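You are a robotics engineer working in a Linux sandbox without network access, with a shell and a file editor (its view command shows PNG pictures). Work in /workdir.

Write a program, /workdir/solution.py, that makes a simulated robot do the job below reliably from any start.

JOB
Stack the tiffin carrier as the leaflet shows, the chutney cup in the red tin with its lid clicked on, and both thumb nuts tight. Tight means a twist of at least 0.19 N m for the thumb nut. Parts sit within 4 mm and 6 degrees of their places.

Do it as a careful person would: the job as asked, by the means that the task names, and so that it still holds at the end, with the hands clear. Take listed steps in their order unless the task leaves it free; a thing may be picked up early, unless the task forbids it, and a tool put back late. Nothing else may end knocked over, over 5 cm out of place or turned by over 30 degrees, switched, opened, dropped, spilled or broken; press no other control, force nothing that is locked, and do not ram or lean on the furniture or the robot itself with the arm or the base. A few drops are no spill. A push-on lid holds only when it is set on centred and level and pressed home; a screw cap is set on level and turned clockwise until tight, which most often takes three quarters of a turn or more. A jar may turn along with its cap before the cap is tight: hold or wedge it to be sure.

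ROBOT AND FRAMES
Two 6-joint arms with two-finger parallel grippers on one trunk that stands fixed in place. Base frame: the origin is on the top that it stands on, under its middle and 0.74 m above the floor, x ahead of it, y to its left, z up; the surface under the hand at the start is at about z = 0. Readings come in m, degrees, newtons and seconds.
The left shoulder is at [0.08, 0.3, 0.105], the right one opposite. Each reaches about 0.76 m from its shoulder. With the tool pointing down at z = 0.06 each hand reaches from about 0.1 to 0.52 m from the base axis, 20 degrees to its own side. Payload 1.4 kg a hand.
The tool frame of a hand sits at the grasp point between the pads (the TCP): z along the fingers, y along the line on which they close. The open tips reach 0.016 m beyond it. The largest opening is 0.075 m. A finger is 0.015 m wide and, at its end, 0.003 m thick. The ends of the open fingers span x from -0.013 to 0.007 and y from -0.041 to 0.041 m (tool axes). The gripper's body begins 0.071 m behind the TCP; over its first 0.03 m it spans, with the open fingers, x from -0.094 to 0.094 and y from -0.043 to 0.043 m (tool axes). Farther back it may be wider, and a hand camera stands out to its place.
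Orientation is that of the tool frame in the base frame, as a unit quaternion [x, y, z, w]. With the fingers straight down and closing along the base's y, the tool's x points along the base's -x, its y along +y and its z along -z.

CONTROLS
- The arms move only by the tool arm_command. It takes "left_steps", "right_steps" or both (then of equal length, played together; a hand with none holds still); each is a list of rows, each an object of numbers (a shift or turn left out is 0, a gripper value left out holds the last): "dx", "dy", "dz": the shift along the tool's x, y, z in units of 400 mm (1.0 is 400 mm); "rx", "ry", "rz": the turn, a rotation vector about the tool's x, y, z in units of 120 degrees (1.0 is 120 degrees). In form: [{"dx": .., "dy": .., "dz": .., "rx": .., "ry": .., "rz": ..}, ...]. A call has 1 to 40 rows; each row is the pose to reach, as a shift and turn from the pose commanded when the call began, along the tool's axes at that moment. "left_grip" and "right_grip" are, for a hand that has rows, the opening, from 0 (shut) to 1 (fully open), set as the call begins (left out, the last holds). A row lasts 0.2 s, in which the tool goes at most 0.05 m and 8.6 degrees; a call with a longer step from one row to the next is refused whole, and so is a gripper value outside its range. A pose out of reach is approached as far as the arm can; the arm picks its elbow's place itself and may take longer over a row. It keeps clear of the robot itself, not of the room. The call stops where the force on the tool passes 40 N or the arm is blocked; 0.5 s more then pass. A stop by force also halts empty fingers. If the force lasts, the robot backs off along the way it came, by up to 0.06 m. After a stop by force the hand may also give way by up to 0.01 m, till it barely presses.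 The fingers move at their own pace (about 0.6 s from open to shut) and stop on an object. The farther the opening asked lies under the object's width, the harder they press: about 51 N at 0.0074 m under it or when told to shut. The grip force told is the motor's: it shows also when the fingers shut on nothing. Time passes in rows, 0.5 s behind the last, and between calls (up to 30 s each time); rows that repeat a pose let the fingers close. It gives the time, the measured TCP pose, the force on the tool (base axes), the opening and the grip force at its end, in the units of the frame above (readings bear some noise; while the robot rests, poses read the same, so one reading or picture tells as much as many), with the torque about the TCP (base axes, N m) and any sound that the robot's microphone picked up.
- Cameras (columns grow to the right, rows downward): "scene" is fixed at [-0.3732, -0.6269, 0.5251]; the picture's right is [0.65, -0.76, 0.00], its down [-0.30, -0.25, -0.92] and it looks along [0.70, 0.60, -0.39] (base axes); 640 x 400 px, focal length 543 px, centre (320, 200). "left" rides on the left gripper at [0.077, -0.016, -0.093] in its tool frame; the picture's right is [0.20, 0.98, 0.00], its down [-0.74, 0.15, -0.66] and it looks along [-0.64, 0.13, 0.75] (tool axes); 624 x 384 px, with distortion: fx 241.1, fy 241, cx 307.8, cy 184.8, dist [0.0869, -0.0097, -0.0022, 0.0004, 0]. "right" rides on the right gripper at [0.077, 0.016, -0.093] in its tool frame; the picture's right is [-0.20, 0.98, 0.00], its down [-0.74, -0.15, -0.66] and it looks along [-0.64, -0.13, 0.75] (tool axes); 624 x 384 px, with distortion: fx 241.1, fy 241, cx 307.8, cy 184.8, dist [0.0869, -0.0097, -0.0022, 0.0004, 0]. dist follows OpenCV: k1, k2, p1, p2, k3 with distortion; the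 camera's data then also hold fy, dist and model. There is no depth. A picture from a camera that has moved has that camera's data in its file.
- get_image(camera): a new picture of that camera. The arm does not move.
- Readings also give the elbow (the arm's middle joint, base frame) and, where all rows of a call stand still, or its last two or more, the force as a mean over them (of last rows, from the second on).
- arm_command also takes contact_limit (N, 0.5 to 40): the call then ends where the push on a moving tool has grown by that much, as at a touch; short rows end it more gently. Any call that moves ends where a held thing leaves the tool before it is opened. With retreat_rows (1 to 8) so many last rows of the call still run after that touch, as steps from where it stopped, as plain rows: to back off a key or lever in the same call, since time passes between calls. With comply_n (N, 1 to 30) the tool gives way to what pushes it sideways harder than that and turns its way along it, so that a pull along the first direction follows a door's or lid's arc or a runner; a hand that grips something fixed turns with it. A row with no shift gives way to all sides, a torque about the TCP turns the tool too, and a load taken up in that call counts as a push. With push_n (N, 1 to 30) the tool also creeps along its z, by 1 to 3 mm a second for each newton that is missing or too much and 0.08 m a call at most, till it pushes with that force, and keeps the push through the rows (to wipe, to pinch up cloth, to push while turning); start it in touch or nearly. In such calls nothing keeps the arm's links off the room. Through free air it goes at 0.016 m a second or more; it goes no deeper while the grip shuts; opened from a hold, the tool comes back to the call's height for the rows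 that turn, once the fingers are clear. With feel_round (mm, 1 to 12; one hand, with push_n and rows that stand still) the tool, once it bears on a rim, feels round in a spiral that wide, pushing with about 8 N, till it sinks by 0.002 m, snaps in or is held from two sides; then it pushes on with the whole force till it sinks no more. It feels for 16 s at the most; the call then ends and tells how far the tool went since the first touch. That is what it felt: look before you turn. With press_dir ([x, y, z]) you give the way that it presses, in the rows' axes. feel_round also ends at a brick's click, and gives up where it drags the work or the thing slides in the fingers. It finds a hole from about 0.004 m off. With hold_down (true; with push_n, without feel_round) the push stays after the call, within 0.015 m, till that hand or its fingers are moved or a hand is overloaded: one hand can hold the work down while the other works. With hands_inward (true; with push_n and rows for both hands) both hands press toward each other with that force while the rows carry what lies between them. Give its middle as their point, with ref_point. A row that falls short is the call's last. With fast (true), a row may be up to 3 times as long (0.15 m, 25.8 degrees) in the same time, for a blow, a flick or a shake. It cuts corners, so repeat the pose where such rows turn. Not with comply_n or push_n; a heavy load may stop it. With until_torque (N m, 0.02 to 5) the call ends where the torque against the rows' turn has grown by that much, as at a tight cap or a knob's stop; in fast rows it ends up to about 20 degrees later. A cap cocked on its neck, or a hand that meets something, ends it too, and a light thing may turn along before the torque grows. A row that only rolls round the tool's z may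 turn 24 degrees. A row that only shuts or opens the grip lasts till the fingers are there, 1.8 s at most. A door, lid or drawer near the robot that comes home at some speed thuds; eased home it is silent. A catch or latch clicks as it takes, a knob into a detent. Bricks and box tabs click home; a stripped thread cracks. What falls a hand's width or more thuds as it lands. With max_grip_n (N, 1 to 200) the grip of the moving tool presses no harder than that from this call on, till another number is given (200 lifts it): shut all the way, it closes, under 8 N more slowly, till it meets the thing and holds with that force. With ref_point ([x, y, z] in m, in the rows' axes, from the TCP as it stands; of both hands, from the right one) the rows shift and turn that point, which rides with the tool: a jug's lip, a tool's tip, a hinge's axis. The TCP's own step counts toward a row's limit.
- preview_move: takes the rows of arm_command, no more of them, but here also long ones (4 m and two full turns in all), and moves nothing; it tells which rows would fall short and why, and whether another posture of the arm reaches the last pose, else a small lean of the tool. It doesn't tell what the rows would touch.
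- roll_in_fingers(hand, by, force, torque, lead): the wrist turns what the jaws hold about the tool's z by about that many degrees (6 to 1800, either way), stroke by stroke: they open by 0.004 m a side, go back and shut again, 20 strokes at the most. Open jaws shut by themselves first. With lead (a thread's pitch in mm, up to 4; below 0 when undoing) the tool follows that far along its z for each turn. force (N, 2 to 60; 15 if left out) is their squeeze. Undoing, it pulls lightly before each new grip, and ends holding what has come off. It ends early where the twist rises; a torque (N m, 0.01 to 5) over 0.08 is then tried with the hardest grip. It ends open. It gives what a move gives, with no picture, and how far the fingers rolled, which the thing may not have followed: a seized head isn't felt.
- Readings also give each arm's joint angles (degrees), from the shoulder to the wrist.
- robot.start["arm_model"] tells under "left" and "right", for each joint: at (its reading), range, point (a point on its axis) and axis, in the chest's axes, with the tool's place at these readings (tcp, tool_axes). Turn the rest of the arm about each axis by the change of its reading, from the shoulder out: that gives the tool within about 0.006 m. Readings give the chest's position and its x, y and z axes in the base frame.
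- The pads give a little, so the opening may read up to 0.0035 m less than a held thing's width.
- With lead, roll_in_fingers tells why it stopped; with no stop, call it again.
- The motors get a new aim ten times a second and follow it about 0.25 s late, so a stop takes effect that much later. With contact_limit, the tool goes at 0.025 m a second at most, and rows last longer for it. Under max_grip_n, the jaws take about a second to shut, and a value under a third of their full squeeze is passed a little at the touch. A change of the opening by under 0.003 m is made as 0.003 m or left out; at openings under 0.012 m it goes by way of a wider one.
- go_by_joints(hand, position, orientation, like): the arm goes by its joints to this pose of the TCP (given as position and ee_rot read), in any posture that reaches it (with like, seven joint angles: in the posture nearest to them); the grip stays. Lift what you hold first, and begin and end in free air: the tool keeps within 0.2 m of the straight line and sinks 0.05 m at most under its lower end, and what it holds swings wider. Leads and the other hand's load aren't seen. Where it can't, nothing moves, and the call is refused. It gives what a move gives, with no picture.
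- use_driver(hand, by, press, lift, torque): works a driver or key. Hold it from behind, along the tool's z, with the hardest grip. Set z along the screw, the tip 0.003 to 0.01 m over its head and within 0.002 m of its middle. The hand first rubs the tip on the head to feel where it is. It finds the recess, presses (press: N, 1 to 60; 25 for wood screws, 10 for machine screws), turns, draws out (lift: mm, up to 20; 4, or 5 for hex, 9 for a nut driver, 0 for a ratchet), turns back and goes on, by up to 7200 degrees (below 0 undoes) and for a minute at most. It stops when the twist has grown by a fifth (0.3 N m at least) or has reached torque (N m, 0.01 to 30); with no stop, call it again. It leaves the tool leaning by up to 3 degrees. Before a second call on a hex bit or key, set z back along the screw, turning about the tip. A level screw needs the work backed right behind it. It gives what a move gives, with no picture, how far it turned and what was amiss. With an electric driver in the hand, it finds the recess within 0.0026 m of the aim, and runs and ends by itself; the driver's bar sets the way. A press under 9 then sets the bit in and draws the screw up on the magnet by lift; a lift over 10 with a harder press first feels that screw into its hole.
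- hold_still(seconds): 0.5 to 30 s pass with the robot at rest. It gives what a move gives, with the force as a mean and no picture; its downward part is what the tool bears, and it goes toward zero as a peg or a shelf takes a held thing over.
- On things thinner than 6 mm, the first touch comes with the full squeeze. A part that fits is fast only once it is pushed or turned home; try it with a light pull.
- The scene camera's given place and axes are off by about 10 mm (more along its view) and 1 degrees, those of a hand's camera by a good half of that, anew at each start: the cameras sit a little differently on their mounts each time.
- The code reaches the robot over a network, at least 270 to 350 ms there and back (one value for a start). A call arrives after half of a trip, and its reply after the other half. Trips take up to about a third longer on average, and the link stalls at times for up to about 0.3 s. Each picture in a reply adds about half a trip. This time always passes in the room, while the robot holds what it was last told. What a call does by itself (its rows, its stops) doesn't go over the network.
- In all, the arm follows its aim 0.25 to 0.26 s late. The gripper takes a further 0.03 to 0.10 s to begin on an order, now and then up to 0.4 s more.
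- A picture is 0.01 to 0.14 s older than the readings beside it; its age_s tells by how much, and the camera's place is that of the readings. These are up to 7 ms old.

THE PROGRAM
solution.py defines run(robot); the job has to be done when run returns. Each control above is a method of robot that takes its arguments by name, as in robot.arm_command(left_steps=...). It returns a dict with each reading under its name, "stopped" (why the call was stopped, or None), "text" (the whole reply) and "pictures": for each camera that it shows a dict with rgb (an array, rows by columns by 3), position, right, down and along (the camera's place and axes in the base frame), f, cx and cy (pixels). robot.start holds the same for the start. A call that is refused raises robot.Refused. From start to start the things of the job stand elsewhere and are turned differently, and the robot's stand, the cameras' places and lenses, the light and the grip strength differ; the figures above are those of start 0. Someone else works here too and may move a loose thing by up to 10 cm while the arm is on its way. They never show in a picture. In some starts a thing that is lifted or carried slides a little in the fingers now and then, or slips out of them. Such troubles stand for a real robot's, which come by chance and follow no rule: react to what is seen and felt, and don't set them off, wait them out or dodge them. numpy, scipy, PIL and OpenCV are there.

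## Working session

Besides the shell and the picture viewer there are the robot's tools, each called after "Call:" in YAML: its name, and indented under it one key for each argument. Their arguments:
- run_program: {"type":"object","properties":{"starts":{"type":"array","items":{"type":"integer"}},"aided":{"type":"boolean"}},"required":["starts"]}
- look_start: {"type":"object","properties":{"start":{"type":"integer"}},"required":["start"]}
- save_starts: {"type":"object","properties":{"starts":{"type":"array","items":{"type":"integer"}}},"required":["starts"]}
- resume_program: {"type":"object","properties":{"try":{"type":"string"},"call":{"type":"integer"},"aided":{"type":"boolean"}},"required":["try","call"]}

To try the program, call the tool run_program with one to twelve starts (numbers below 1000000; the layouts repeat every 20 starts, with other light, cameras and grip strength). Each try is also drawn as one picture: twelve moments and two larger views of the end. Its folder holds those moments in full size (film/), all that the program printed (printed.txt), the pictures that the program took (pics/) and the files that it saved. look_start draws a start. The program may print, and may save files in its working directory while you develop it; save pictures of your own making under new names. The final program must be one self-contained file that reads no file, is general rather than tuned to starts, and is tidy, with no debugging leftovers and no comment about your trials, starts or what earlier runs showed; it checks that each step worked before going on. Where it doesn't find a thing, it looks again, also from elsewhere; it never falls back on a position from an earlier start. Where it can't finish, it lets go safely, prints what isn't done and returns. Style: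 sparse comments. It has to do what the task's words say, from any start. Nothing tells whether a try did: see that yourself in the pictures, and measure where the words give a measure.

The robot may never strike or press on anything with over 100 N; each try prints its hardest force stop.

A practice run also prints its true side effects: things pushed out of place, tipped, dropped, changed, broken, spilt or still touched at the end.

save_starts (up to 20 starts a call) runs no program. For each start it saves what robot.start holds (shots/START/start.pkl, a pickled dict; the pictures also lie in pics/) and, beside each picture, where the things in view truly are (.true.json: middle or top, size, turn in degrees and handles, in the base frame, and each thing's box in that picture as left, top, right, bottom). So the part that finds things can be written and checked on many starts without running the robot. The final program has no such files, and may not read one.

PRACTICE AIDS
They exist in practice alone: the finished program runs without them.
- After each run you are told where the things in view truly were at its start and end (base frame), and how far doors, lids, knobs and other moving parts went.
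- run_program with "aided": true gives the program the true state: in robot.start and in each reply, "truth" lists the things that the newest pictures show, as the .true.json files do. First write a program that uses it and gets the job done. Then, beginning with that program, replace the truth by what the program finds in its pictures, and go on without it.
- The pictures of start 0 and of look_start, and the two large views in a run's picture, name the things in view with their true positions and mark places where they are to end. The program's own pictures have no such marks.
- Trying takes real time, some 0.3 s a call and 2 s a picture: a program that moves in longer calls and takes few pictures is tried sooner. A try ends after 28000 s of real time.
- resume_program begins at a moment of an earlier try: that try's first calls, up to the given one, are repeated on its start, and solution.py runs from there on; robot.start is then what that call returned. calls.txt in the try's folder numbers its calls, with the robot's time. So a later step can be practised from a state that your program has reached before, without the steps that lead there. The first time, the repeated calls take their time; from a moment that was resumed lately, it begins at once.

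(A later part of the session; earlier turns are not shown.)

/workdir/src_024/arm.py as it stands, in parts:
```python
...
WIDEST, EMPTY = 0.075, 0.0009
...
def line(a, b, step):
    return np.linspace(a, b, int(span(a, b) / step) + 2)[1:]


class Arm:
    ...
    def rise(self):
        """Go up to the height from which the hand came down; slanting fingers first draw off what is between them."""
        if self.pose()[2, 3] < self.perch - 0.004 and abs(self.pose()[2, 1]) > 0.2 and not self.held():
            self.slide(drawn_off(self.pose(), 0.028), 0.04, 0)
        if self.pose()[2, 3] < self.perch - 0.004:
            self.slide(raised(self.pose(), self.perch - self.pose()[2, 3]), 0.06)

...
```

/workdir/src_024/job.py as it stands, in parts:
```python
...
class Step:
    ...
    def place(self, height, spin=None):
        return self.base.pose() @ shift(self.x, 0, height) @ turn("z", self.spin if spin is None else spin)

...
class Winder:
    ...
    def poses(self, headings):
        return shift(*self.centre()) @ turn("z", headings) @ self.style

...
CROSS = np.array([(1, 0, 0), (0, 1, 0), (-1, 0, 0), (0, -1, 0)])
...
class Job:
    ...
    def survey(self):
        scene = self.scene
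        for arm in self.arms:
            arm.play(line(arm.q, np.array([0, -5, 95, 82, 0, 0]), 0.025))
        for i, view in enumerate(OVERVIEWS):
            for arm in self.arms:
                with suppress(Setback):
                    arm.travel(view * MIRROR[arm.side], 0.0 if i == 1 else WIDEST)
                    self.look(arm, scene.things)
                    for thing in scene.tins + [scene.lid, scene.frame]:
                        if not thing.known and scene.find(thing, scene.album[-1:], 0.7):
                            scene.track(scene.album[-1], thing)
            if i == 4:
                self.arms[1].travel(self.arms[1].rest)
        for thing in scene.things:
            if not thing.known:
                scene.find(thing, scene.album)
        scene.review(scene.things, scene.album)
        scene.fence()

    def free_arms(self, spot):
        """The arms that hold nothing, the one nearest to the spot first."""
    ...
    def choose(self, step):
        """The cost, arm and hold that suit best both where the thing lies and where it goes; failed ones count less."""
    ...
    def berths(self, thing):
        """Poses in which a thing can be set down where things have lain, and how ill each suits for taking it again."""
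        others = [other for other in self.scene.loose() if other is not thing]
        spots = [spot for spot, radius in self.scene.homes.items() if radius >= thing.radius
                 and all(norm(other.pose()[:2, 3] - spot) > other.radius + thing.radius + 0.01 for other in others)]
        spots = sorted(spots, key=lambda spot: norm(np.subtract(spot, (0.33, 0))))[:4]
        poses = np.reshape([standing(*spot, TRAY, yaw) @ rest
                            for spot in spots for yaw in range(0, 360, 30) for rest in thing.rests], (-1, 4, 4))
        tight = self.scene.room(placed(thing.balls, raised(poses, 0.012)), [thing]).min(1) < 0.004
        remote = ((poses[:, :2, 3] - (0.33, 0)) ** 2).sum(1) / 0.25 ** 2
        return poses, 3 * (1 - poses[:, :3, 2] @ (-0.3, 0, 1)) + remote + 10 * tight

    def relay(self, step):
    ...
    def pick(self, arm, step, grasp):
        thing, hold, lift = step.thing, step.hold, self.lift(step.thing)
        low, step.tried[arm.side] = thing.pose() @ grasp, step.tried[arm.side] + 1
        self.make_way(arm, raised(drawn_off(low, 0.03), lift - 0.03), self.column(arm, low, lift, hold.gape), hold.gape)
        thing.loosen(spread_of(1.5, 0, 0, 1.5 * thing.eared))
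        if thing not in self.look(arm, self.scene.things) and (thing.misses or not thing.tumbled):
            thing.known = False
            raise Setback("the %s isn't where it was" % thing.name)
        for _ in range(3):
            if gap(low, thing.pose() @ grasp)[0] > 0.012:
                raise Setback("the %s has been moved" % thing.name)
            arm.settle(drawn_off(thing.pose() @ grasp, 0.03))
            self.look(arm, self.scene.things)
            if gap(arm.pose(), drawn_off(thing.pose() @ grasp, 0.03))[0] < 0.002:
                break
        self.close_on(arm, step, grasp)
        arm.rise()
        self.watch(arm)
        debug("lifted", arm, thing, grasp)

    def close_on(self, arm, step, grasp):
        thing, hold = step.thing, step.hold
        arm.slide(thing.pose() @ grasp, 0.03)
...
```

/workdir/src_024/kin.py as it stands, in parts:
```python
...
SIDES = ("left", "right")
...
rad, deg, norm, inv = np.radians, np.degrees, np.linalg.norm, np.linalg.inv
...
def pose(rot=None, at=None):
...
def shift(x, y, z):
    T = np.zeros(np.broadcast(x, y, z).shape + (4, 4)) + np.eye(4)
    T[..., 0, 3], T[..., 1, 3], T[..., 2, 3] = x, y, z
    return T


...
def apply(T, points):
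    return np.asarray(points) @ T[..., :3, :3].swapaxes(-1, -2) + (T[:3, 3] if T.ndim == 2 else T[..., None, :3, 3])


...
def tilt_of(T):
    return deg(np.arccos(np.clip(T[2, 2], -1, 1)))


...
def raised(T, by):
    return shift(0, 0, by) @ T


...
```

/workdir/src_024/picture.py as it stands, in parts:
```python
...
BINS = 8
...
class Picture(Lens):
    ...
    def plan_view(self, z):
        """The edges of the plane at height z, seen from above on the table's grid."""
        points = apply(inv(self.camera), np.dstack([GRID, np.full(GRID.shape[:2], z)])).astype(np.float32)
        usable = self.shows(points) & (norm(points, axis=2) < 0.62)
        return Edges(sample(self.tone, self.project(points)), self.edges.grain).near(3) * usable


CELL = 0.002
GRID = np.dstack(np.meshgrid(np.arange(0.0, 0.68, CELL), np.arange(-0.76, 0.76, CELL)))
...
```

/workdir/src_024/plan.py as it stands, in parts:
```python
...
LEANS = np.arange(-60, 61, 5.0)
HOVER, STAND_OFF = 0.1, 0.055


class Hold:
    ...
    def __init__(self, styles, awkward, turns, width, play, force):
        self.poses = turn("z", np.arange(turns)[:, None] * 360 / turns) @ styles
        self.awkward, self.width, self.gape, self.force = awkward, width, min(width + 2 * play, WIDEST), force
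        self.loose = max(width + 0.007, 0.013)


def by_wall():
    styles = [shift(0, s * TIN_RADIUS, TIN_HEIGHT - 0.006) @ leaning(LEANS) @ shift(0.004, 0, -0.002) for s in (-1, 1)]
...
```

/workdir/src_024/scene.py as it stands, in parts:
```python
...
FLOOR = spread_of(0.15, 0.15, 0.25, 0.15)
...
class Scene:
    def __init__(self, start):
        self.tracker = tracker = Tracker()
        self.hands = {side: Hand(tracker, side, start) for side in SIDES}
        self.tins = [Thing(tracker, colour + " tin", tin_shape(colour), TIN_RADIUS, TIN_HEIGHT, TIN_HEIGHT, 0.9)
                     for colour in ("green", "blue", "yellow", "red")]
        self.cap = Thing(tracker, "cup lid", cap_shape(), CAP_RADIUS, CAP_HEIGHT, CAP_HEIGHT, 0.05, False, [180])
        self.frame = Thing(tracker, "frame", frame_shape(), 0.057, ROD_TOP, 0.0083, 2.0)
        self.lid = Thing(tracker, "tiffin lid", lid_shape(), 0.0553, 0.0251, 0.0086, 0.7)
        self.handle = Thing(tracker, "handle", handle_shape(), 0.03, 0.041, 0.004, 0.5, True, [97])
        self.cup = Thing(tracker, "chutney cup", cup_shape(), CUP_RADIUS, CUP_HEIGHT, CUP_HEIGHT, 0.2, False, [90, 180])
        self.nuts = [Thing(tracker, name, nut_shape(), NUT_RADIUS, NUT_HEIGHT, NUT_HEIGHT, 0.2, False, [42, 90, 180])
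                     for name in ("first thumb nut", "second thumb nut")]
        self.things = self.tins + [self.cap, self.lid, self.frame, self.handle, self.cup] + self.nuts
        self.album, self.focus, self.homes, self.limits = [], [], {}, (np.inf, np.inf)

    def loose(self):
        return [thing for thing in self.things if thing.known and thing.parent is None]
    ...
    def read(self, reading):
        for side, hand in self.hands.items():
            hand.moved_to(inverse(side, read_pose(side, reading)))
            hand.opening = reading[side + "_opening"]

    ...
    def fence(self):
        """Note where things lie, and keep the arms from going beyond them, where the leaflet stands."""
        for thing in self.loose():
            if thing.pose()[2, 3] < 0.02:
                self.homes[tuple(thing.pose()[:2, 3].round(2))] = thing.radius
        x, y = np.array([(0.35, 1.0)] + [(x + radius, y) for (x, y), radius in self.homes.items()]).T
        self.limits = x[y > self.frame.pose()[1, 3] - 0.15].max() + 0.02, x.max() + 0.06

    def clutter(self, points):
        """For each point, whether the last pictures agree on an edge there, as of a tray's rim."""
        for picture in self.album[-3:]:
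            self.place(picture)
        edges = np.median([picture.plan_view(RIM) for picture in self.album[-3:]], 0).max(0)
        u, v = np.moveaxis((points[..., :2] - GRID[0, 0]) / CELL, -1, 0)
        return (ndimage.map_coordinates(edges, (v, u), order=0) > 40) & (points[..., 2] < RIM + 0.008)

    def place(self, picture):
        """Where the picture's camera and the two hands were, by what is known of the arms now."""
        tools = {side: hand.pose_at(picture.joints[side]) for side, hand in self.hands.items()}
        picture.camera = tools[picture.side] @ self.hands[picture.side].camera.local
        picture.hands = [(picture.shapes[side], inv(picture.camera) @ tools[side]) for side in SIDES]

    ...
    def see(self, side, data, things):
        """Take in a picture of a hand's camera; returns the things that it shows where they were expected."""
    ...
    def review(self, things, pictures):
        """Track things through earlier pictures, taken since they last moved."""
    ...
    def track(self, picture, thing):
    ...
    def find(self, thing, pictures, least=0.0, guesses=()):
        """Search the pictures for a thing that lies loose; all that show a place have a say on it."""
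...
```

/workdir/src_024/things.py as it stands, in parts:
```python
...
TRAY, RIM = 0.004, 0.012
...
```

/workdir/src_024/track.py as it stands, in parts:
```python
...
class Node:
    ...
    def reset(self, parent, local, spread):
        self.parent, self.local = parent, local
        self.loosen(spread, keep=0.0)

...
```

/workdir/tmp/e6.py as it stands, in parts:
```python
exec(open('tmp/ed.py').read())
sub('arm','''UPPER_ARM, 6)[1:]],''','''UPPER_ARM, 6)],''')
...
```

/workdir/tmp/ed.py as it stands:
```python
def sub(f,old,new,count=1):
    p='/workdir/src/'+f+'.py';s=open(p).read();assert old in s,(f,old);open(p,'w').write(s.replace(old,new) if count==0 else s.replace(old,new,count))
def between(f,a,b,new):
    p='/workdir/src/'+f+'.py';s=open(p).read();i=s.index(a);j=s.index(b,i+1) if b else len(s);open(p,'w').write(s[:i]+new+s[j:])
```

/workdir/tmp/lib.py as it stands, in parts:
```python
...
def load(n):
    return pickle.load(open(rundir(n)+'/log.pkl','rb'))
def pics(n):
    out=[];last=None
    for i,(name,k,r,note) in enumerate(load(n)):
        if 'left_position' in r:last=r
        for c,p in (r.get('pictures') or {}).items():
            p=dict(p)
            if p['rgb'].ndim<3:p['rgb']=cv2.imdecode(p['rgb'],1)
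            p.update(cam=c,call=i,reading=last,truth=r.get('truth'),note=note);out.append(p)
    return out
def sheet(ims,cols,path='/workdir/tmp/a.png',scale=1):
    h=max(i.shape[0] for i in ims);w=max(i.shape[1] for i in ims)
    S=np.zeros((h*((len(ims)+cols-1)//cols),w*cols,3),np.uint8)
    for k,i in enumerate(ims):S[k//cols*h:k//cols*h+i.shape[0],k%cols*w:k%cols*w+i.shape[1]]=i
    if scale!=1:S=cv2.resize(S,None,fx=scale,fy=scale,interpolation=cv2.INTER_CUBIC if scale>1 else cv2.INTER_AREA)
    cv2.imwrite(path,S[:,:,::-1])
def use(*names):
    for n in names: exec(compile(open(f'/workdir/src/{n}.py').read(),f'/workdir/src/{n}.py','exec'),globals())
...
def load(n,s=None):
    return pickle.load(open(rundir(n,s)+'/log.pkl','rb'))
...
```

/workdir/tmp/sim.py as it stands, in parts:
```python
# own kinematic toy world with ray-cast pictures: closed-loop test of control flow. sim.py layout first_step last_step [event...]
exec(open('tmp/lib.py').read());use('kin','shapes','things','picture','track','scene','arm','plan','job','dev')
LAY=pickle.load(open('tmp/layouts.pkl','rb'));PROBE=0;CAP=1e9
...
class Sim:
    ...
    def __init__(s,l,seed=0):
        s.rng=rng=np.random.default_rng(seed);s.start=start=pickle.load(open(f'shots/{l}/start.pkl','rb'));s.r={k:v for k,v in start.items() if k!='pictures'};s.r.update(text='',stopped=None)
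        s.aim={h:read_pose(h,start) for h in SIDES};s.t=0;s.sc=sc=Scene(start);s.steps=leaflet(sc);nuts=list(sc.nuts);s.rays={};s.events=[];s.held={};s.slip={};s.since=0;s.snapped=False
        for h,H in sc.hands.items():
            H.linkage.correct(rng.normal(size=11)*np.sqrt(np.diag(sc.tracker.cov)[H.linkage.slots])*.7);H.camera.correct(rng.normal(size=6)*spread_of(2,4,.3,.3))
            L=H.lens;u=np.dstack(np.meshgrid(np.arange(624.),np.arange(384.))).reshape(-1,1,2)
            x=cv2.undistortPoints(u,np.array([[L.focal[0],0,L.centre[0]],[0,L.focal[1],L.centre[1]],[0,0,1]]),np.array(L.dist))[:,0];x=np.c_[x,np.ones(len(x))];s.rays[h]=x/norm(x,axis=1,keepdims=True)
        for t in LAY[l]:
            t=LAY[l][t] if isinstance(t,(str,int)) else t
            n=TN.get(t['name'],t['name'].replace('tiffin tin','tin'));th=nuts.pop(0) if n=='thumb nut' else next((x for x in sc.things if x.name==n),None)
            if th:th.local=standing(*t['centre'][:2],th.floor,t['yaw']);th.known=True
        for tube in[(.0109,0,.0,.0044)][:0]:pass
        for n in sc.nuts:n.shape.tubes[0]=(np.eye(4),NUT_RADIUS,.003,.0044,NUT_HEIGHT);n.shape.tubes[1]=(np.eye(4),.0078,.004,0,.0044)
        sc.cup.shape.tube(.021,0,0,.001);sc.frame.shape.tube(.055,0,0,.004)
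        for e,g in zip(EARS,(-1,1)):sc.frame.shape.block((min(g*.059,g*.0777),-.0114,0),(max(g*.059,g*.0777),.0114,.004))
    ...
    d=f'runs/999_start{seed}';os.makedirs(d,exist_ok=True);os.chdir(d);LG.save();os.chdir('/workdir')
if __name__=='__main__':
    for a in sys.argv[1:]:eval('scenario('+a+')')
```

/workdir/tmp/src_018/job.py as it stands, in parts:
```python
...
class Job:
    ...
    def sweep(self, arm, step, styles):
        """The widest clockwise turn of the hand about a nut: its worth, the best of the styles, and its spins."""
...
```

```bash
cd /workdir; export OMP_NUM_THREADS=1; cat > tmp/surv.py <<'E'
# replay the survey of a run from its pics folder, and pickle the scene
exec(open('tmp/lib.py').read());use('kin','shapes','things','picture','track','scene','arm','plan','job','dev')
import json
def debug(*a):pass
def data(f):
    d=json.load(open(f));d['rgb']=cv2.imread(f[:-4]+'png')[:,:,::-1];return d
def survey(folder):
    l=int(folder.split('start')[1])%20;st=pickle.load(open(f'shots/{l}/start.pkl','rb'));fs=sorted(glob.glob(f'runs/{folder}/pics/*.json'))
    st['pictures']={c:data(f'runs/{folder}/pics/000_{c}.json') for c in SIDES}
    class R:start=st;Refused=KeyError
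    job=Job(R);sc=job.scene
    for k,f in enumerate(fs[3:15]):
        side=f[:-5].split('_')[-1];sc.hands[side].opening=0.0 if k//2==1 else WIDEST
        sc.see(side,data(f),sc.things)
        for t in sc.tins+[sc.lid,sc.frame]:
            if not t.known and sc.find(t,sc.album[-1:],.7):sc.track(sc.album[-1],t)
    for t in sc.things:
        if not t.known:sc.find(t,sc.album)
    sc.review(sc.things,sc.album);sc.fence()
    return job
if __name__=='__main__':
  for folder in sys.argv[1:]:
    job=survey(folder);sc=job.scene
    for p in sc.album:sc.place(p);p.edges.maps={}
    pickle.dump(sc,open(f'tmp/scene_{folder}.pkl','wb'));print(folder,[(t.name,np.round(t.pose()[:2,3]*1000)) for t in sc.nuts+[sc.cap] if t.known],flush=True)
E
cat runs/024_start1010/pics/005_left.json | head -c 700; echo
(python tmp/surv.py 024_start1010 024_start1004 023_start41 022_start25 > tmp/s1.txt 2>&1 &) ; timeout 500 python tmp/surv.py 024_start1007 024_start1008 023_start49 023_start57; sleep 10; cat tmp/s1.txt; ls -la tmp/scene_*
```

```text
{"position": [0.1822, 0.2838, 0.3107], "right": [-0.175, 0.9803, -0.0917], "down": [0.347, 0.1486, 0.926], "along": [0.9214, 0.1302, -0.3662], "f": 241.1, "cx": 307.8, "cy": 184.8, "fy": 241.0, "dist": [0.0869, -0.0097, -0.0022, 0.0004, 0], "model": "radial", "age_s": 0.04}
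024_start1007 [('first thumb nut', array([255.,   2.])), ('second thumb nut', array([188.,  20.])), ('cup lid', array([337.,  35.]))]
024_start1008 [('first thumb nut', array([328., 122.])), ('second thumb nut', array([265.,  84.])), ('cup lid', array([386.,  84.]))]
023_start49 [('first thumb nut', array([270., 184.])), ('cup lid', array([331., 171.]))]
023_start57 [('first thumb nut', array([264.,   2.])), ('second thumb nut', array([213., -47.])), ('cup lid', array([337., -14.]))]
024_start1010 [('first thumb nut', array([320., 132.])), ('second thumb nut', array([239., 141.])), ('cup lid', array([384., 132.]))]
024_start1004 [('first thumb nut', array([218., 112.])), ('second thumb nut', array([144.,  65.])), ('cup lid', array([295.,  75.]))]
023_start41 [('first thumb nut', array([319.,  84.])), ('second thumb nut', array([276.,  72.])), ('cup lid', array([384.,  84.]))]
022_start25 [('first thumb nut', array([215., 134.])), ('second thumb nut', array([272., 135.])), ('cup lid', array([344., 142.]))]
-rw-r--r-- 1 agent agent 164603769 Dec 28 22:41 tmp/scene_022_start25.pkl
-rw-r--r-- 1 agent agent 164603746 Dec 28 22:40 tmp/scene_023_start41.pkl
-rw-r--r-- 1 agent agent 164603668 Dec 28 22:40 tmp/scene_023_start49.pkl
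-rw-r--r-- 1 agent agent 164603815 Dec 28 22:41 tmp/scene_023_start57.pkl
-rw-r--r-- 1 agent agent 164603746 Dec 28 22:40 tmp/scene_024_start1004.pkl
-rw-r--r-- 1 agent agent 164603815 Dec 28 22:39 tmp/scene_024_start1007.pkl
-rw-r--r-- 1 agent agent 164603792 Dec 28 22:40 tmp/scene_024_start1008.pkl
-rw-r--r-- 1 agent agent 164603723 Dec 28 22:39 tmp/scene_024_start1010.pkl
```

```bash
cd /workdir; export OMP_NUM_THREADS=1; cat > tmp/rim.py <<'E'
exec(open('tmp/surv.py').read().split("if __name__")[0])
import time
ims=[]
for f in sorted(glob.glob('tmp/scene_*.pkl')):
    sc=pickle.load(open(f,'rb'))
    plans=np.array([p.plan_view(RIM) for p in sc.album])
    pickle.dump((plans,[(t.name,t.pose(),t.radius) for t in sc.things if t.known]),open(f.replace('scene_','plans_'),'wb'))
E
python tmp/rim.py; cat > tmp/rim2.py <<'E'
exec(open('tmp/surv.py').read().split("if __name__")[0])
import time
def chart(plans):
    edges=np.sort(plans,0)[-3:].mean(0).astype(np.float32);rims=np.zeros(edges.shape[1:],np.float32)
    for a in np.arange(0,np.pi,np.pi/32):
        k=np.zeros((31,31),np.uint8);e=np.round(15*np.array([-np.sin(a),np.cos(a)])).astype(int)
        cv2.line(k,tuple((15-e).tolist()),tuple((15+e).tolist()),1)
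        rims=np.maximum(rims,cv2.morphologyEx(edges[int(round(a/np.pi*BINS))%BINS],cv2.MORPH_OPEN,k))
    return edges.max(0),rims
ims=[]
for f in sorted(glob.glob('tmp/plans_*.pkl')):
    plans,things=pickle.load(open(f,'rb'));t=time.time();e,r=chart(plans);print(f,time.time()-t)
    im=np.dstack([e*2,r*5,r*5]).clip(0,255).astype(np.uint8)
    for n,T,rad_ in things:cv2.circle(im,tuple(np.round((T[:2,3]-GRID[0,0])/CELL).astype(int).tolist()),int(round(rad_/CELL)),(0,255,0),1)
    ims.append(im[60:620,20:310])
sheet(ims,4,scale=1.1)
E
python tmp/rim2.py
```

```text
tmp/plans_022_start25.pkl 0.19658470153808594
tmp/plans_023_start41.pkl 0.19011187553405762
tmp/plans_023_start49.pkl 0.1824171543121338
tmp/plans_023_start57.pkl 0.1702258586883545
tmp/plans_024_start1004.pkl 0.18685579299926758
tmp/plans_024_start1007.pkl 0.18122649192810059
tmp/plans_024_start1008.pkl 0.17699432373046875
tmp/plans_024_start1010.pkl 0.17204904556274414
```

View /workdir/tmp/a.png

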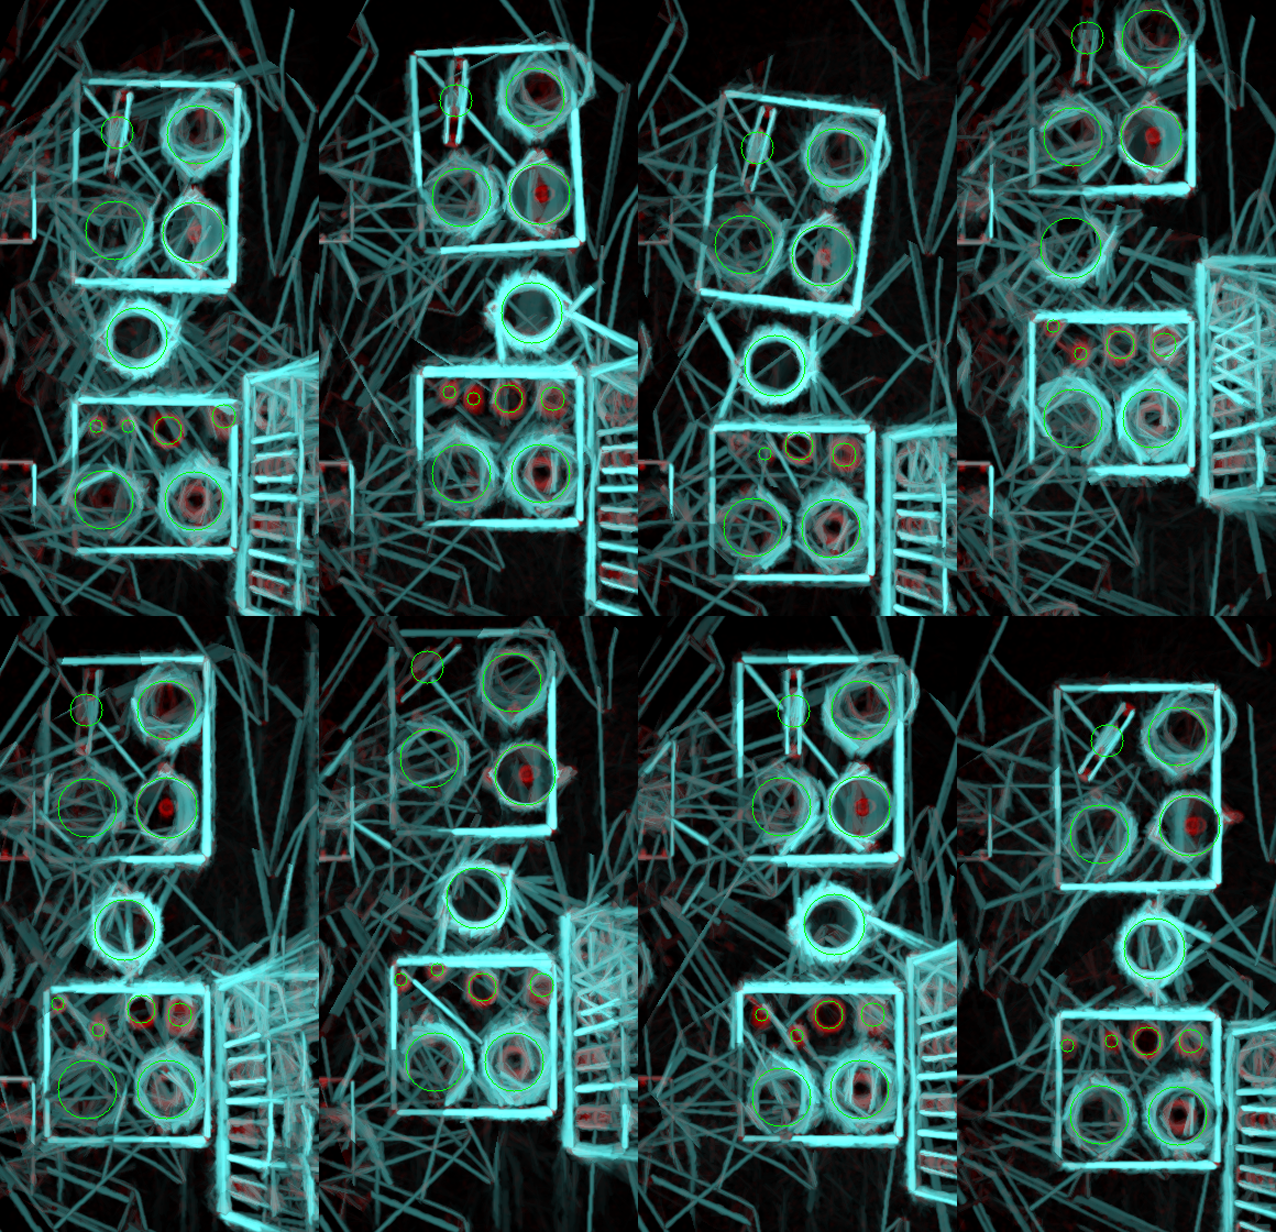

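```bash
cd /workdir; python - <<'E'
import pickle,numpy as np
LAY=pickle.load(open('tmp/layouts.pkl','rb'))
for l in range(20):
    T=[LAY[l][t] if isinstance(t,(str,int)) else t for t in LAY[l]]
    tr=[t for t in T if t['name']=='small tiffin tray'][0]
    if l==0:print(tr)
    a=np.radians(tr['yaw']);R=np.array([[np.cos(a),np.sin(a)],[-np.sin(a),np.cos(a)]]);s=np.array(tr['size'][:2])/2
    print(l,round(tr['yaw']),[(t['name'][-3:],np.round(1000*(s-np.abs(R@(np.array(t['centre'][:2])-tr['centre'][:2]))-(.0127 if 'nut' in t['name'] else .0252))).astype(int).tolist()) for t in T if t['name'] in('thumb nut','chutney cup lid')])
E
grep -n "def by_sides" -A 14 src/plan.py; grep -n "def taking" -A 16 src/job.py; grep -n "def close_on" -A 20 src/job.py; grep -n "def choose" -A 12 src/job.py
```

```text
{'name': 'small tiffin tray', 'centre': [0.37, 0.275, 0.006], 'size': [0.28, 0.3, 0.012], 'yaw': -90.0, 'tilt': 0, 'foot_top_z': [0.0, 0.012], 'box': [139, 190, 311, 258]}
0 -90 [('lid', [25, 110]), ('nut', [4, 91]), ('nut', [37, 30])]
1 -90 [('lid', [25, 110]), ('nut', [37, 87]), ('nut', [25, 44])]
2 -90 [('lid', [25, 110]), ('nut', [59, 51]), ('nut', [14, 7])]
3 -93 [('lid', [24, 110]), ('nut', [37, 87]), ('nut', [37, 30])]
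4 -90 [('lid', [16, 101]), ('nut', [65, 84]), ('nut', [16, 9])]
5 -90 [('lid', [32, 102]), ('nut', [37, 87]), ('nut', [37, 30])]
6 -90 [('lid', [25, 110]), ('nut', [37, 87]), ('nut', [37, 30])]
7 -90 [('lid', [25, 110]), ('nut', [4, 70]), ('nut', [22, 4])]
8 -90 [('lid', [25, 110]), ('nut', [75, 94]), ('nut', [37, 30])]
9 -90 [('lid', [11, 113]), ('nut', [37, 87]), ('nut', [17, 40])]
10 -90 [('lid', [25, 110]), ('nut', [37, 87]), ('nut', [46, 7])]
11 -89 [('lid', [24, 108]), ('nut', [12, 56]), ('nut', [69, 24])]
12 -90 [('lid', [25, 110]), ('nut', [37, 87]), ('nut', [13, 45])]
13 -90 [('lid', [25, 110]), ('nut', [51, 70]), ('nut', [6, 46])]
14 -90 [('lid', [25, 110]), ('nut', [37, 87]), ('nut', [37, 30])]
15 -91 [('lid', [25, 110]), ('nut', [58, 85]), ('nut', [37, 30])]
16 -90 [('lid', [25, 110]), ('nut', [37, 87]), ('nut', [20, 15])]
17 -90 [('lid', [25, 110]), ('nut', [54, 79]), ('nut', [4, 28])]
18 -90 [('lid', [25, 110]), ('nut', [37, 87]), ('nut', [10, 29])]
19 -90 [('lid', [25, 110]), ('nut', [17, 89]), ('nut', [17, 20])]
23:def by_sides(radius, height, lowest, middle, play, force):
24-    """Across a cylinder: from either end with the fingertips no nearer to the other than lowest, or at its middle."""
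25-    s, c = np.sin(rad(LEANS)), np.cos(rad(LEANS))
26-    drop = np.maximum(0.0055 * s + 0.0025 * c, -0.008 * s - 0.0025 * c)
27-    upright = shift(0.0001 * LEANS, 0, lowest + drop) @ leaning(LEANS) @ shift(-0.001, 0, -0.0135)
28-    styles, awkward = [upright, shift(0, 0, height) @ turn("x", 180) @ upright[::2]], [LEANS, LEANS[::2]]
29-    for depth, unease in ((0.009, 70), (0.013, 85)):
30-        styles.append(shift(0, 0, middle) @ leaning(np.arange(75, 286, 15.0)) @ shift(0, 0, -depth))
31-        awkward.append(np.full(len(styles[-1]), unease))
32-    return Hold(np.concatenate(styles), np.concatenate(awkward), 48, 2 * radius, play, force)
33-
34-
35-def by_bar():
36-    lean, tilt = (a.ravel() for a in np.meshgrid(LEANS, np.arange(-100, 101, 5.0)))
37-    depth = np.where(np.abs(tilt) > 60, 0.012, 0.004)
364:    def taking(self, arm, step):
365-        """The cost of each of the ways to take the thing where it lies."""
366-        thing, hold = step.thing, step.hold
367-        cost = strain(arm, thing.pose() @ hold.poses, self.lift(thing), hold.gape, [thing]) + (hold.awkward / 50) ** 2
368-        cost += ((-SIGN[arm.side] * thing.pose()[1, 3] - 0.03).clip(0) / 0.1) ** 2
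369-        if thing.eared:
370-            seen = in_view(arm, hold.poses.reshape(-1, 4, 4), step.marks(), [(thing.shape, np.eye(4))])[1]
371-            cost += 1 - seen.mean(1).reshape(cost.shape)
372-        elif thing.tumbled or sum(step.tried.values()):
373-            tips = [(x, s * (hold.gape / 2 + y), 0.013)
374-                    for x in (-0.008, -0.001, 0.006) for y in (-0.002, 0.001, 0.004) for s in (-1, 1)]
375-            cost += 8 * self.scene.clutter(apply(thing.pose() @ hold.poses, np.array(tips))).mean(-1)
376-        return np.where(step.snags, np.inf, cost)
377-
378-    def placing(self, arm, step):
379-        """The cost of setting the thing in place from each of the holds, also if it swivels a little in the fingers."""
380-        cost = step.strain(arm, step.place(step.seat, 0) @ step.hold.poses)
457:    def close_on(self, arm, step, grasp):
458-        thing, hold = step.thing, step.hold
459-        arm.slide(thing.pose() @ grasp, 0.03)
460-        arm.nudge(thing.pose() @ grasp, 0.0018)
461-        debug("grasp", arm, thing, grasp)
462-        if gap(arm.pose(), thing.pose() @ grasp)[0] > 0.005:
463-            step.tried[arm.side] += 1
464-            raise Setback("the hand can't get to the %s" % thing.name)
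465-        local = inv(arm.pose()) @ thing.pose()
466-        if not max(hold.width - 0.0035, EMPTY) < arm.grip(0, hold.force) < hold.width + 0.002:
467-            arm.grip(hold.gape)
468-            thing.loosen(spread_of(4, 2, 0, 4 * thing.eared))
469-            raise Setback("the fingers didn't get the %s" % thing.name)
470-        centred = shift(0, (inv(grasp) - local)[1, 3], 0) @ local
471-        thing.reset(arm.hand.tool, centred, spread_of(2, 2, 3, 3 if thing.eared else 0.3))
472-
473-    def hand_over(self, giver, step):
474-        """Pass the thing to the other hand, which takes it the right way up; returns that hand."""
475-        taker, thing, hold = giver.other, step.thing, step.hold
476-        cost = np.minimum(self.placing(taker, step), 5) + (hold.awkward / 50) ** 2
477-        tool, grasp = meeting(giver, hold, np.where(hold.poses[..., 2, 2] < -0.4, cost, np.inf))
386:    def choose(self, step):
387-        """The cost, arm and hold that suit best both where the thing lies and where it goes; failed ones count less."""
388-        options = []
389-        for arm in self.arms:
390-            cost = self.taking(arm, step) + np.where(step.from_below(step.hold.poses), 4, self.placing(arm, step))
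391-            again = max(step.tried[arm.side] - 1, 0)
392-            best = (cost + RANDOM.uniform(0, again, cost.shape)).argmin()
393-            options.append((cost.flat[best] + again, cost.flat[best], arm, step.hold.poses.reshape(-1, 4, 4)[best]))
394-        debug("choose", step.thing.name, [round(o[0], 2) for o in options])
395-        return min(options, key=lambda option: option[0])[1:]
396-
397-    def berths(self, thing):
398-        """Poses in which a thing can be set down where things have lain, and how ill each suits for taking it again."""
```

```bash
cd /workdir; export OMP_NUM_THREADS=1; cat > tmp/rim3.py <<'E'
exec(open('tmp/surv.py').read().split("if __name__")[0])
LAY=pickle.load(open('tmp/layouts.pkl','rb'))
np.set_printoptions(precision=1,suppress=True,linewidth=200)
def chart(plans,H=20):
    edges=np.sort(plans,0)[-3:].mean(0).astype(np.float32);rims=np.zeros(edges.shape[1:],np.float32)
    for a in np.arange(0,np.pi,np.pi/32):
        k=np.zeros((2*H+1,2*H+1),np.uint8);e=np.round(H*np.array([-np.sin(a),np.cos(a)])).astype(int)
        cv2.line(k,tuple((H-e).tolist()),tuple((H+e).tolist()),1)
        rims=np.maximum(rims,cv2.morphologyEx(edges[int(round(a/np.pi*BINS))%BINS],cv2.MORPH_OPEN,k))
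    return rims
ims=[]
for f in sorted(glob.glob('tmp/plans_*.pkl')):
    plans,things=pickle.load(open(f,'rb'));r=chart(plans);l=int(f.split('start')[1][:-4])%20
    T=[LAY[l][t] if isinstance(t,(str,int)) else t for t in LAY[l]];tr=[t for t in T if t['name']=='small tiffin tray'][0];cx,cy=tr['centre'][:2]
    d=np.arange(-.008,.021,.002)
    def at(p):u,v=((p-GRID[0,0])/CELL).T;return ndimage.map_coordinates(r,(v,u),order=1).round().astype(int)
    print(f[10:-4],'y-rim',at(np.c_[0*d+cx-.09,cy-.14+d]),'x-rim',at(np.c_[cx-.15+d,0*d+cy-.1]))
    im=np.dstack([r*3,(r>30)*255,r*3]).clip(0,255).astype(np.uint8)
    for n,T,rad_ in things:cv2.circle(im,tuple(np.round((T[:2,3]-GRID[0,0])/CELL).astype(int).tolist()),int(round(rad_/CELL)),(255,0,0),1)
    ims.append(im[60:620,20:310])
print(d*1000)
sheet(ims,4,scale=.9)
E
python tmp/rim3.py
```

```text
022_start25 y-rim [27 32 36 44 53 55 50 43 32 16  7  6  7  6  4] x-rim [19 22 22 25 30 47 57 52 45 36 21 12 14 16 17]
023_start41 y-rim [48 53 52 51 55 61 63 58 50 36 23 11  3  4  6] x-rim [25 29 39 55 63 65 63 55 33  7  4  3  2  2  3]
023_start49 y-rim [34 42 49 53 54 50 44 37 24 12  7 10 12 15 19] x-rim [16 14 15 22 24 25 26 25 24 12  2  2  4  9 14]
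023_start57 y-rim [34 42 48 50 52 48 37 30 26 20 16 16 16 15 15] x-rim [20 19 21 27 37 41 47 49 46 41 20 10 14 15 13]
024_start1004 y-rim [31 39 48 55 59 59 61 60 44 20 11 13 13 13 13] x-rim [16 15 13 19 30 38 40 38 33 20 10 12 14 14 15]
024_start1007 y-rim [36 47 54 54 54 52 50 43 30 17  7  4  4  4  3] x-rim [16 14 23 32 49 49 44 28 16 15 16 11 10 10  8]
024_start1008 y-rim [52 56 57 62 63 65 68 63 47 21  5  3  3  3  3] x-rim [28 31 36 38 47 57 61 58 46 23  5  2  1  0  0]
024_start1010 y-rim [41 50 57 61 58 50 43 36 26 20 19 17 15 14 12] x-rim [27 26 28 39 43 43 43 33 29 20 17 14 13 12 13]
[-8. -6. -4. -2.  0.  2.  4.  6.  8. 10. 12. 14. 16. 18. 20.]
```

View /workdir/tmp/a.png

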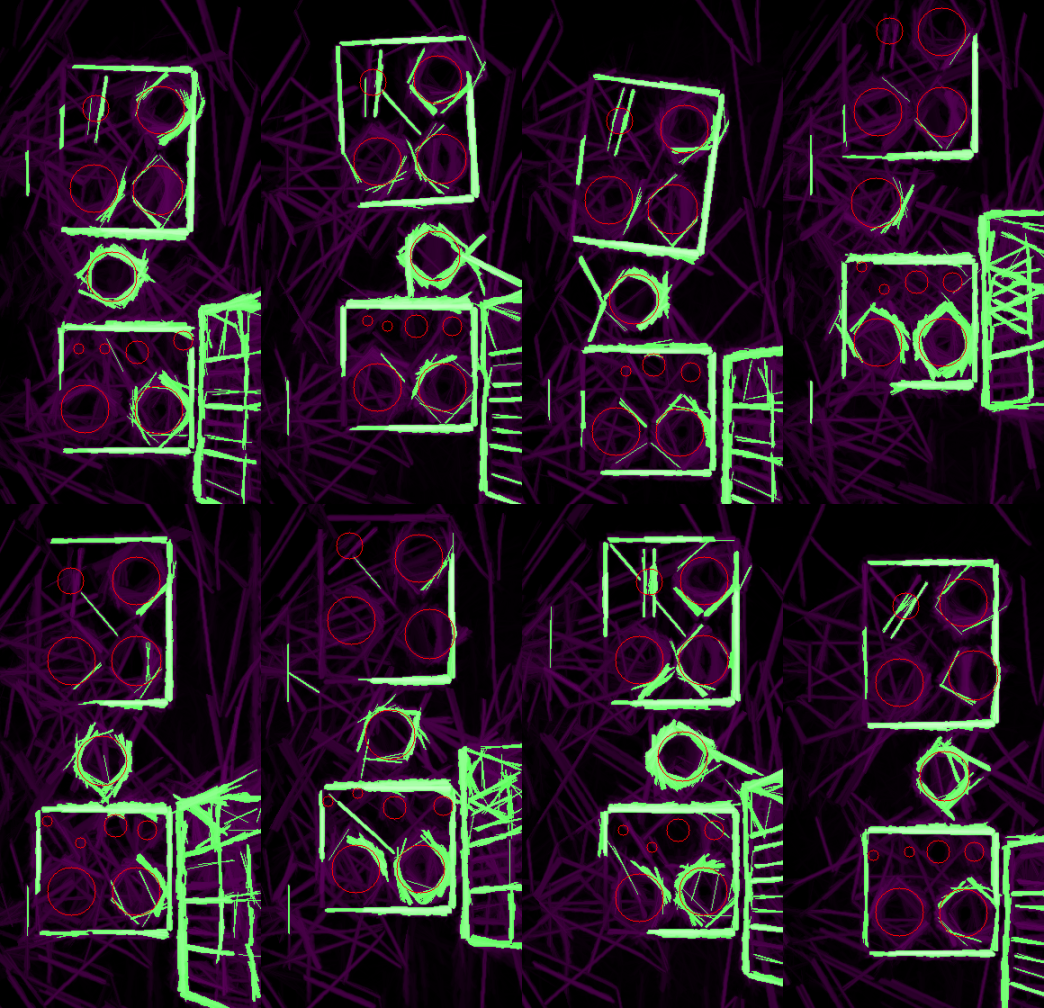

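```bash
cd /workdir; export OMP_NUM_THREADS=1; cat > tmp/e.py <<'E'
exec(open('tmp/ed.py').read())
between('scene','    def clutter(self, points):','    def place(self, picture):','''    def chart(self):
        """Note the long straight edges that several pictures show at the height of the trays' rims."""
        for picture in self.album:
            self.place(picture)
        edges = np.sort([picture.plan_view(RIM) for picture in self.album], 0)[-3:].mean(0, np.float32)
        v, u = np.mgrid[-20:21, -20:21]
        for k, a in enumerate(np.arange(4 * BINS) * np.pi / (4 * BINS)):
            ruler = (np.abs(u * np.cos(a) + v * np.sin(a)) < 0.5) & (np.hypot(u, v) <= 20)
            straight = cv2.morphologyEx(edges[round(k / 4) % BINS], cv2.MORPH_OPEN, ruler.astype(np.uint8))
            self.rims = np.maximum(self.rims, np.interp(straight, (18, 43), (0, 1)))

    def balked(self, points):
        """Note that something was in the way at one of the points."""
        for x, y, z in points[points[:, 2] < RIM + 0.002][::3]:
            self.rims += 0.4 * (norm(GRID - (x, y), axis=2) < 0.005)

    def clutter(self, points):
        """For each point, how likely a rim is in its way."""
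        u, v = np.moveaxis((points[..., :2] - GRID[0, 0]) / CELL, -1, 0)
        low = np.interp(points[..., 2], (RIM - 0.002, RIM + 0.002), (1, 0))
        return ndimage.map_coordinates(self.rims, (v, u), order=1) * low

''')
sub('scene','''        for x, y, z in points[points[:, 2] < RIM + 0.002][::3]:
            self.rims += 0.4 * (norm(GRID - (x, y), axis=2) < 0.005)
''','''        ways = [norm(GRID - point[:2], axis=2) for point in points if point[2] < RIM]
        self.rims = self.rims + 0.5 * (np.min(ways, 0, initial=np.inf) < 0.004)
''')
sub('scene','''        self.album, self.focus, self.homes, self.limits = [], [], {}, (np.inf, np.inf)
''','''        self.album, self.focus, self.homes, self.limits = [], [], {}, (np.inf, np.inf)
        self.rims = np.zeros(GRID.shape[:2])
''')
sub('plan','''        self.loose = max(width + 0.007, 0.013)
''','''        self.loose = max(width + 0.007, 0.013)
        self.sweep = np.array([[(x, s * y, z) for x, z in TIP_OUTLINE] for s in (-1, 1)
                               for y in np.linspace(width / 2 + 0.002, self.gape / 2 + 0.0025, 3)])
''')
sub('plan','''HOVER, STAND_OFF = 0.1, 0.055
''','''HOVER, STAND_OFF = 0.1, 0.055
TIP_OUTLINE = ((0.006, 0.01), (0.006, 0.016), (0, 0.0135), (-0.007, 0.011), (-0.011, 0.006))
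''')
sub('plan','''        awkward.append(np.full(len(styles[-1]), unease))
''','''        awkward.append(np.full(len(styles[-1]), unease))
    over_rim = RIM - TRAY + 0.001
    if lowest < over_rim < height - 0.004:
        styles.append(raised(upright[np.isin(LEANS, (-20, 25, 30, 35))], over_rim - lowest))
        awkward.append(np.full(len(styles[-1]), 100))
''')
between('job','        elif thing.tumbled or sum(step.tried.values()):','        return np.where(step.snags','''        else:
            tips = apply((thing.pose() @ hold.poses)[:, :, None], hold.sweep)
            cost += 9 * self.scene.clutter(tips).max(-1).mean(-1)
''')
sub('job','''        self.close_on(arm, step, grasp)
        arm.rise()
''','''        try:
            self.close_on(arm, step, grasp)
        except Setback:
            self.scene.balked(apply(thing.pose() @ grasp, hold.sweep.reshape(-1, 3)))
            raise
        arm.rise()
''')
sub('job','''        return poses, 3 * (1 - poses[:, :3, 2] @ (-0.3, 0, 1)) + remote + 10 * tight
''','''        cramped = self.scene.clutter(poses[:, None, :3, 3] * (1, 1, 0) + (thing.radius + 0.008) * CROSS).mean(1)
        return poses, 3 * (1 - poses[:, :3, 2] @ (-0.3, 0, 1)) + remote + 10 * tight + 5 * cramped * (not thing.eared)
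''')
sub('job','''        scene.review(scene.things, scene.album)
        scene.fence()
''','''        scene.review(scene.things, scene.album)
        scene.fence()
        scene.chart()
''')
E
python tmp/e.py; grep -n "def pick" -A 26 src/job.py; cat > tmp/rim4.py <<'E'
exec(open('tmp/surv.py').read().split("if __name__")[0])
import time
for f in sys.argv[1:]:
    sc=pickle.load(open(f,'rb'));l=int(f.split('start')[1][:-4])%20;st=pickle.load(open(f'shots/{l}/start.pkl','rb'))
    class R:start=st;Refused=KeyError
    S=Scene;Scene=lambda s:sc;job=Job(R);Scene=S
    sc.rims=np.zeros(GRID.shape[:2]);t=time.time();sc.chart();rims=sc.rims;print(f,f'{time.time()-t:.1f}s')
    for step in job.steps:
        th=step.thing
        if not th.eared and th.known and th is not sc.cup:
            out=f'  {th.name[:6]} {np.round(th.pose()[:2,3]*1000)}'
            for k in range(5 if step.thread else 2):
                sc.rims=0*rims if k==0 else rims if k==1 else sc.rims
                cost,arm,g=job.choose(step);T=th.pose()@g;z=apply(T,TIP_OUTLINE[1][:1]+(0,.016))[2]
                out+=f' | {arm.side[0]} {cost:.1f} dir {deg(np.arctan2(T[1,1],T[0,1]))%180:.0f} lean {180-tilt_of(T):.0f} z{z*1000:.0f}'
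                if k:sc.balked(apply(T,step.hold.sweep.reshape(-1,3)))
            print(out,flush=True)
        th.reset(step.base,shift(step.x,0,step.seat),FLOOR)
E
ls tmp/scene_* | xargs -n4 -P2 python tmp/rim4.py
```

```text
438:    def pick(self, arm, step, grasp):
439-        thing, hold, lift = step.thing, step.hold, self.lift(step.thing)
440-        low, step.tried[arm.side] = thing.pose() @ grasp, step.tried[arm.side] + 1
441-        self.make_way(arm, raised(drawn_off(low, 0.03), lift - 0.03), self.column(arm, low, lift, hold.gape), hold.gape)
442-        thing.loosen(spread_of(1.5, 0, 0, 1.5 * thing.eared))
443-        if thing not in self.look(arm, self.scene.things) and (thing.misses or not thing.tumbled):
444-            thing.known = False
445-            raise Setback("the %s isn't where it was" % thing.name)
446-        for _ in range(3):
447-            if gap(low, thing.pose() @ grasp)[0] > 0.012:
448-                raise Setback("the %s has been moved" % thing.name)
449-            arm.settle(drawn_off(thing.pose() @ grasp, 0.03))
450-            self.look(arm, self.scene.things)
451-            if gap(arm.pose(), drawn_off(thing.pose() @ grasp, 0.03))[0] < 0.002:
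452-                break
453-        try:
454-            self.close_on(arm, step, grasp)
455-        except Setback:
456-            self.scene.balked(apply(thing.pose() @ grasp, hold.sweep.reshape(-1, 3)))
457-            raise
458-        arm.rise()
459-        self.watch(arm)
460-        debug("lifted", arm, thing, grasp)
461-
462-    def close_on(self, arm, step, grasp):
463-        thing, hold = step.thing, step.hold
464-        arm.slide(thing.pose() @ grasp, 0.03)
tmp/scene_022_start25.pkl 0.9s
  cup li [344. 142.] | l 2.2 dir 165 lean 30 z6 | l 2.2 dir 53 lean 30 z6
tmp/scene_024_start1004.pkl 1.2s
  cup li [295.  75.] | l 2.3 dir 143 lean 30 z5 | l 3.3 dir 15 lean 30 z5
  first  [215. 134.] | l 1.3 dir 150 lean 35 z6 | l 1.3 dir 113 lean 35 z6 | l 1.6 dir 67 lean 35 z6 | l 2.0 dir 157 lean 30 z6 | l 3.6 dir 15 lean 40 z6
  second [272. 135.] | l 1.5 dir 158 lean 35 z6 | l 1.9 dir 75 lean 35 z6 | l 2.7 dir 173 lean 35 z6 | l 3.3 dir 38 lean 35 z6 | l 3.7 dir 113 lean 35 z6
  first  [218. 112.] | l 1.4 dir 142 lean 40 z6 | l 1.7 dir 90 lean 40 z6 | l 2.0 dir 150 lean 40 z6 | l 2.0 dir 45 lean 40 z6 | l 3.1 dir 7 lean 40 z6
  second [144.  65.] | l 1.2 dir 113 lean 30 z5 | l 2.8 dir 53 lean 30 z5 | l 3.4 dir 113 lean 30 z5 | l 4.8 dir 158 lean 30 z5 | l 6.0 dir 22 lean 35 z12
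tmp/scene_023_start41.pkl 0.9s
  cup li [384.  84.] | r 2.4 dir 90 lean 30 z6 | r 2.4 dir 165 lean 30 z6
  first  [319.  84.] | l 1.2 dir 150 lean 40 z7 | l 1.2 dir 150 lean 40 z7 | l 1.2 dir 105 lean 40 z7 | l 1.3 dir 60 lean 40 z7 | l 1.7 dir 15 lean 40 z7
tmp/scene_024_start1007.pkl 0.9s
  cup li [337.  35.] | r 2.2 dir 68 lean 30 z5 | l 2.4 dir 165 lean 40 z5
  second [276.  72.] | r 2.8 dir 75 lean 40 z6 | r 2.8 dir 15 lean 40 z6 | r 2.8 dir 113 lean 40 z6 | r 3.0 dir 158 lean 40 z6 | r 3.1 dir 75 lean 40 z6
  first  [255.   2.] | r 1.2 dir 67 lean 30 z6 | l 1.7 dir 7 lean 35 z6 | r 4.6 dir 142 lean 35 z13 | r 4.6 dir 142 lean 35 z13 | r 4.6 dir 142 lean 35 z13
  second [188.  20.] | r 1.1 dir 23 lean 30 z7 | r 1.5 dir 75 lean 30 z7 | r 4.4 dir 23 lean 35 z14 | r 4.4 dir 23 lean 35 z14 | r 4.4 dir 23 lean 35 z14
tmp/scene_023_start49.pkl 0.9s
  cup li [331. 171.] | l 2.0 dir 165 lean 30 z7 | l 2.0 dir 7 lean 30 z7
  first  [270. 184.] | l 1.2 dir 165 lean 35 z6 | l 1.4 dir 22 lean 30 z6 | l 1.5 dir 75 lean 35 z6 | l 2.4 dir 120 lean 30 z6 | l 3.4 dir 165 lean 40 z6
tmp/scene_024_start1008.pkl 0.9s
  cup li [386.  84.] | l 2.4 dir 158 lean 40 z6 | l 2.4 dir 158 lean 40 z6
  first  [328. 122.] | l 1.3 dir 150 lean 35 z6 | l 1.4 dir 60 lean 35 z6 | l 1.9 dir 8 lean 35 z6 | l 1.9 dir 113 lean 35 z6 | l 3.2 dir 150 lean 40 z6
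tmp/scene_023_start57.pkl 1.1s
  cup li [337. -14.] | r 2.3 dir 37 lean 30 z6 | r 2.3 dir 30 lean 30 z6
  second [265.  84.] | r 1.3 dir 75 lean 35 z7 | r 1.4 dir 75 lean 35 z7 | r 1.9 dir 38 lean 35 z7 | r 1.9 dir 143 lean 35 z7 | r 2.1 dir 105 lean 35 z7
  first  [264.   2.] | l 2.8 dir 112 lean 40 z6 | l 2.8 dir 143 lean 40 z6 | l 2.8 dir 15 lean 40 z6 | l 2.8 dir 60 lean 40 z6 | l 3.1 dir 105 lean 45 z6
tmp/scene_024_start1010.pkl 1.4s
  cup li [384. 132.] | l 2.3 dir 173 lean 40 z6 | l 2.3 dir 15 lean 40 z6
  second [213. -47.] | r 1.1 dir 60 lean 30 z7 | r 2.1 dir 157 lean 30 z7 | r 4.4 dir 120 lean 35 z14 | r 4.4 dir 120 lean 35 z14 | r 4.4 dir 120 lean 35 z14
  first  [320. 132.] | r 2.3 dir 90 lean 35 z7 | r 2.3 dir 0 lean 35 z7 | r 2.3 dir 128 lean 35 z7 | r 2.7 dir 90 lean 35 z7 | l 4.4 dir 45 lean 45 z7
  second [239. 141.] | l 1.3 dir 157 lean 40 z7 | l 1.3 dir 97 lean 40 z7 | l 2.5 dir 60 lean 40 z7 | l 4.2 dir 120 lean 40 z7 | l 4.3 dir 172 lean 40 z7
```

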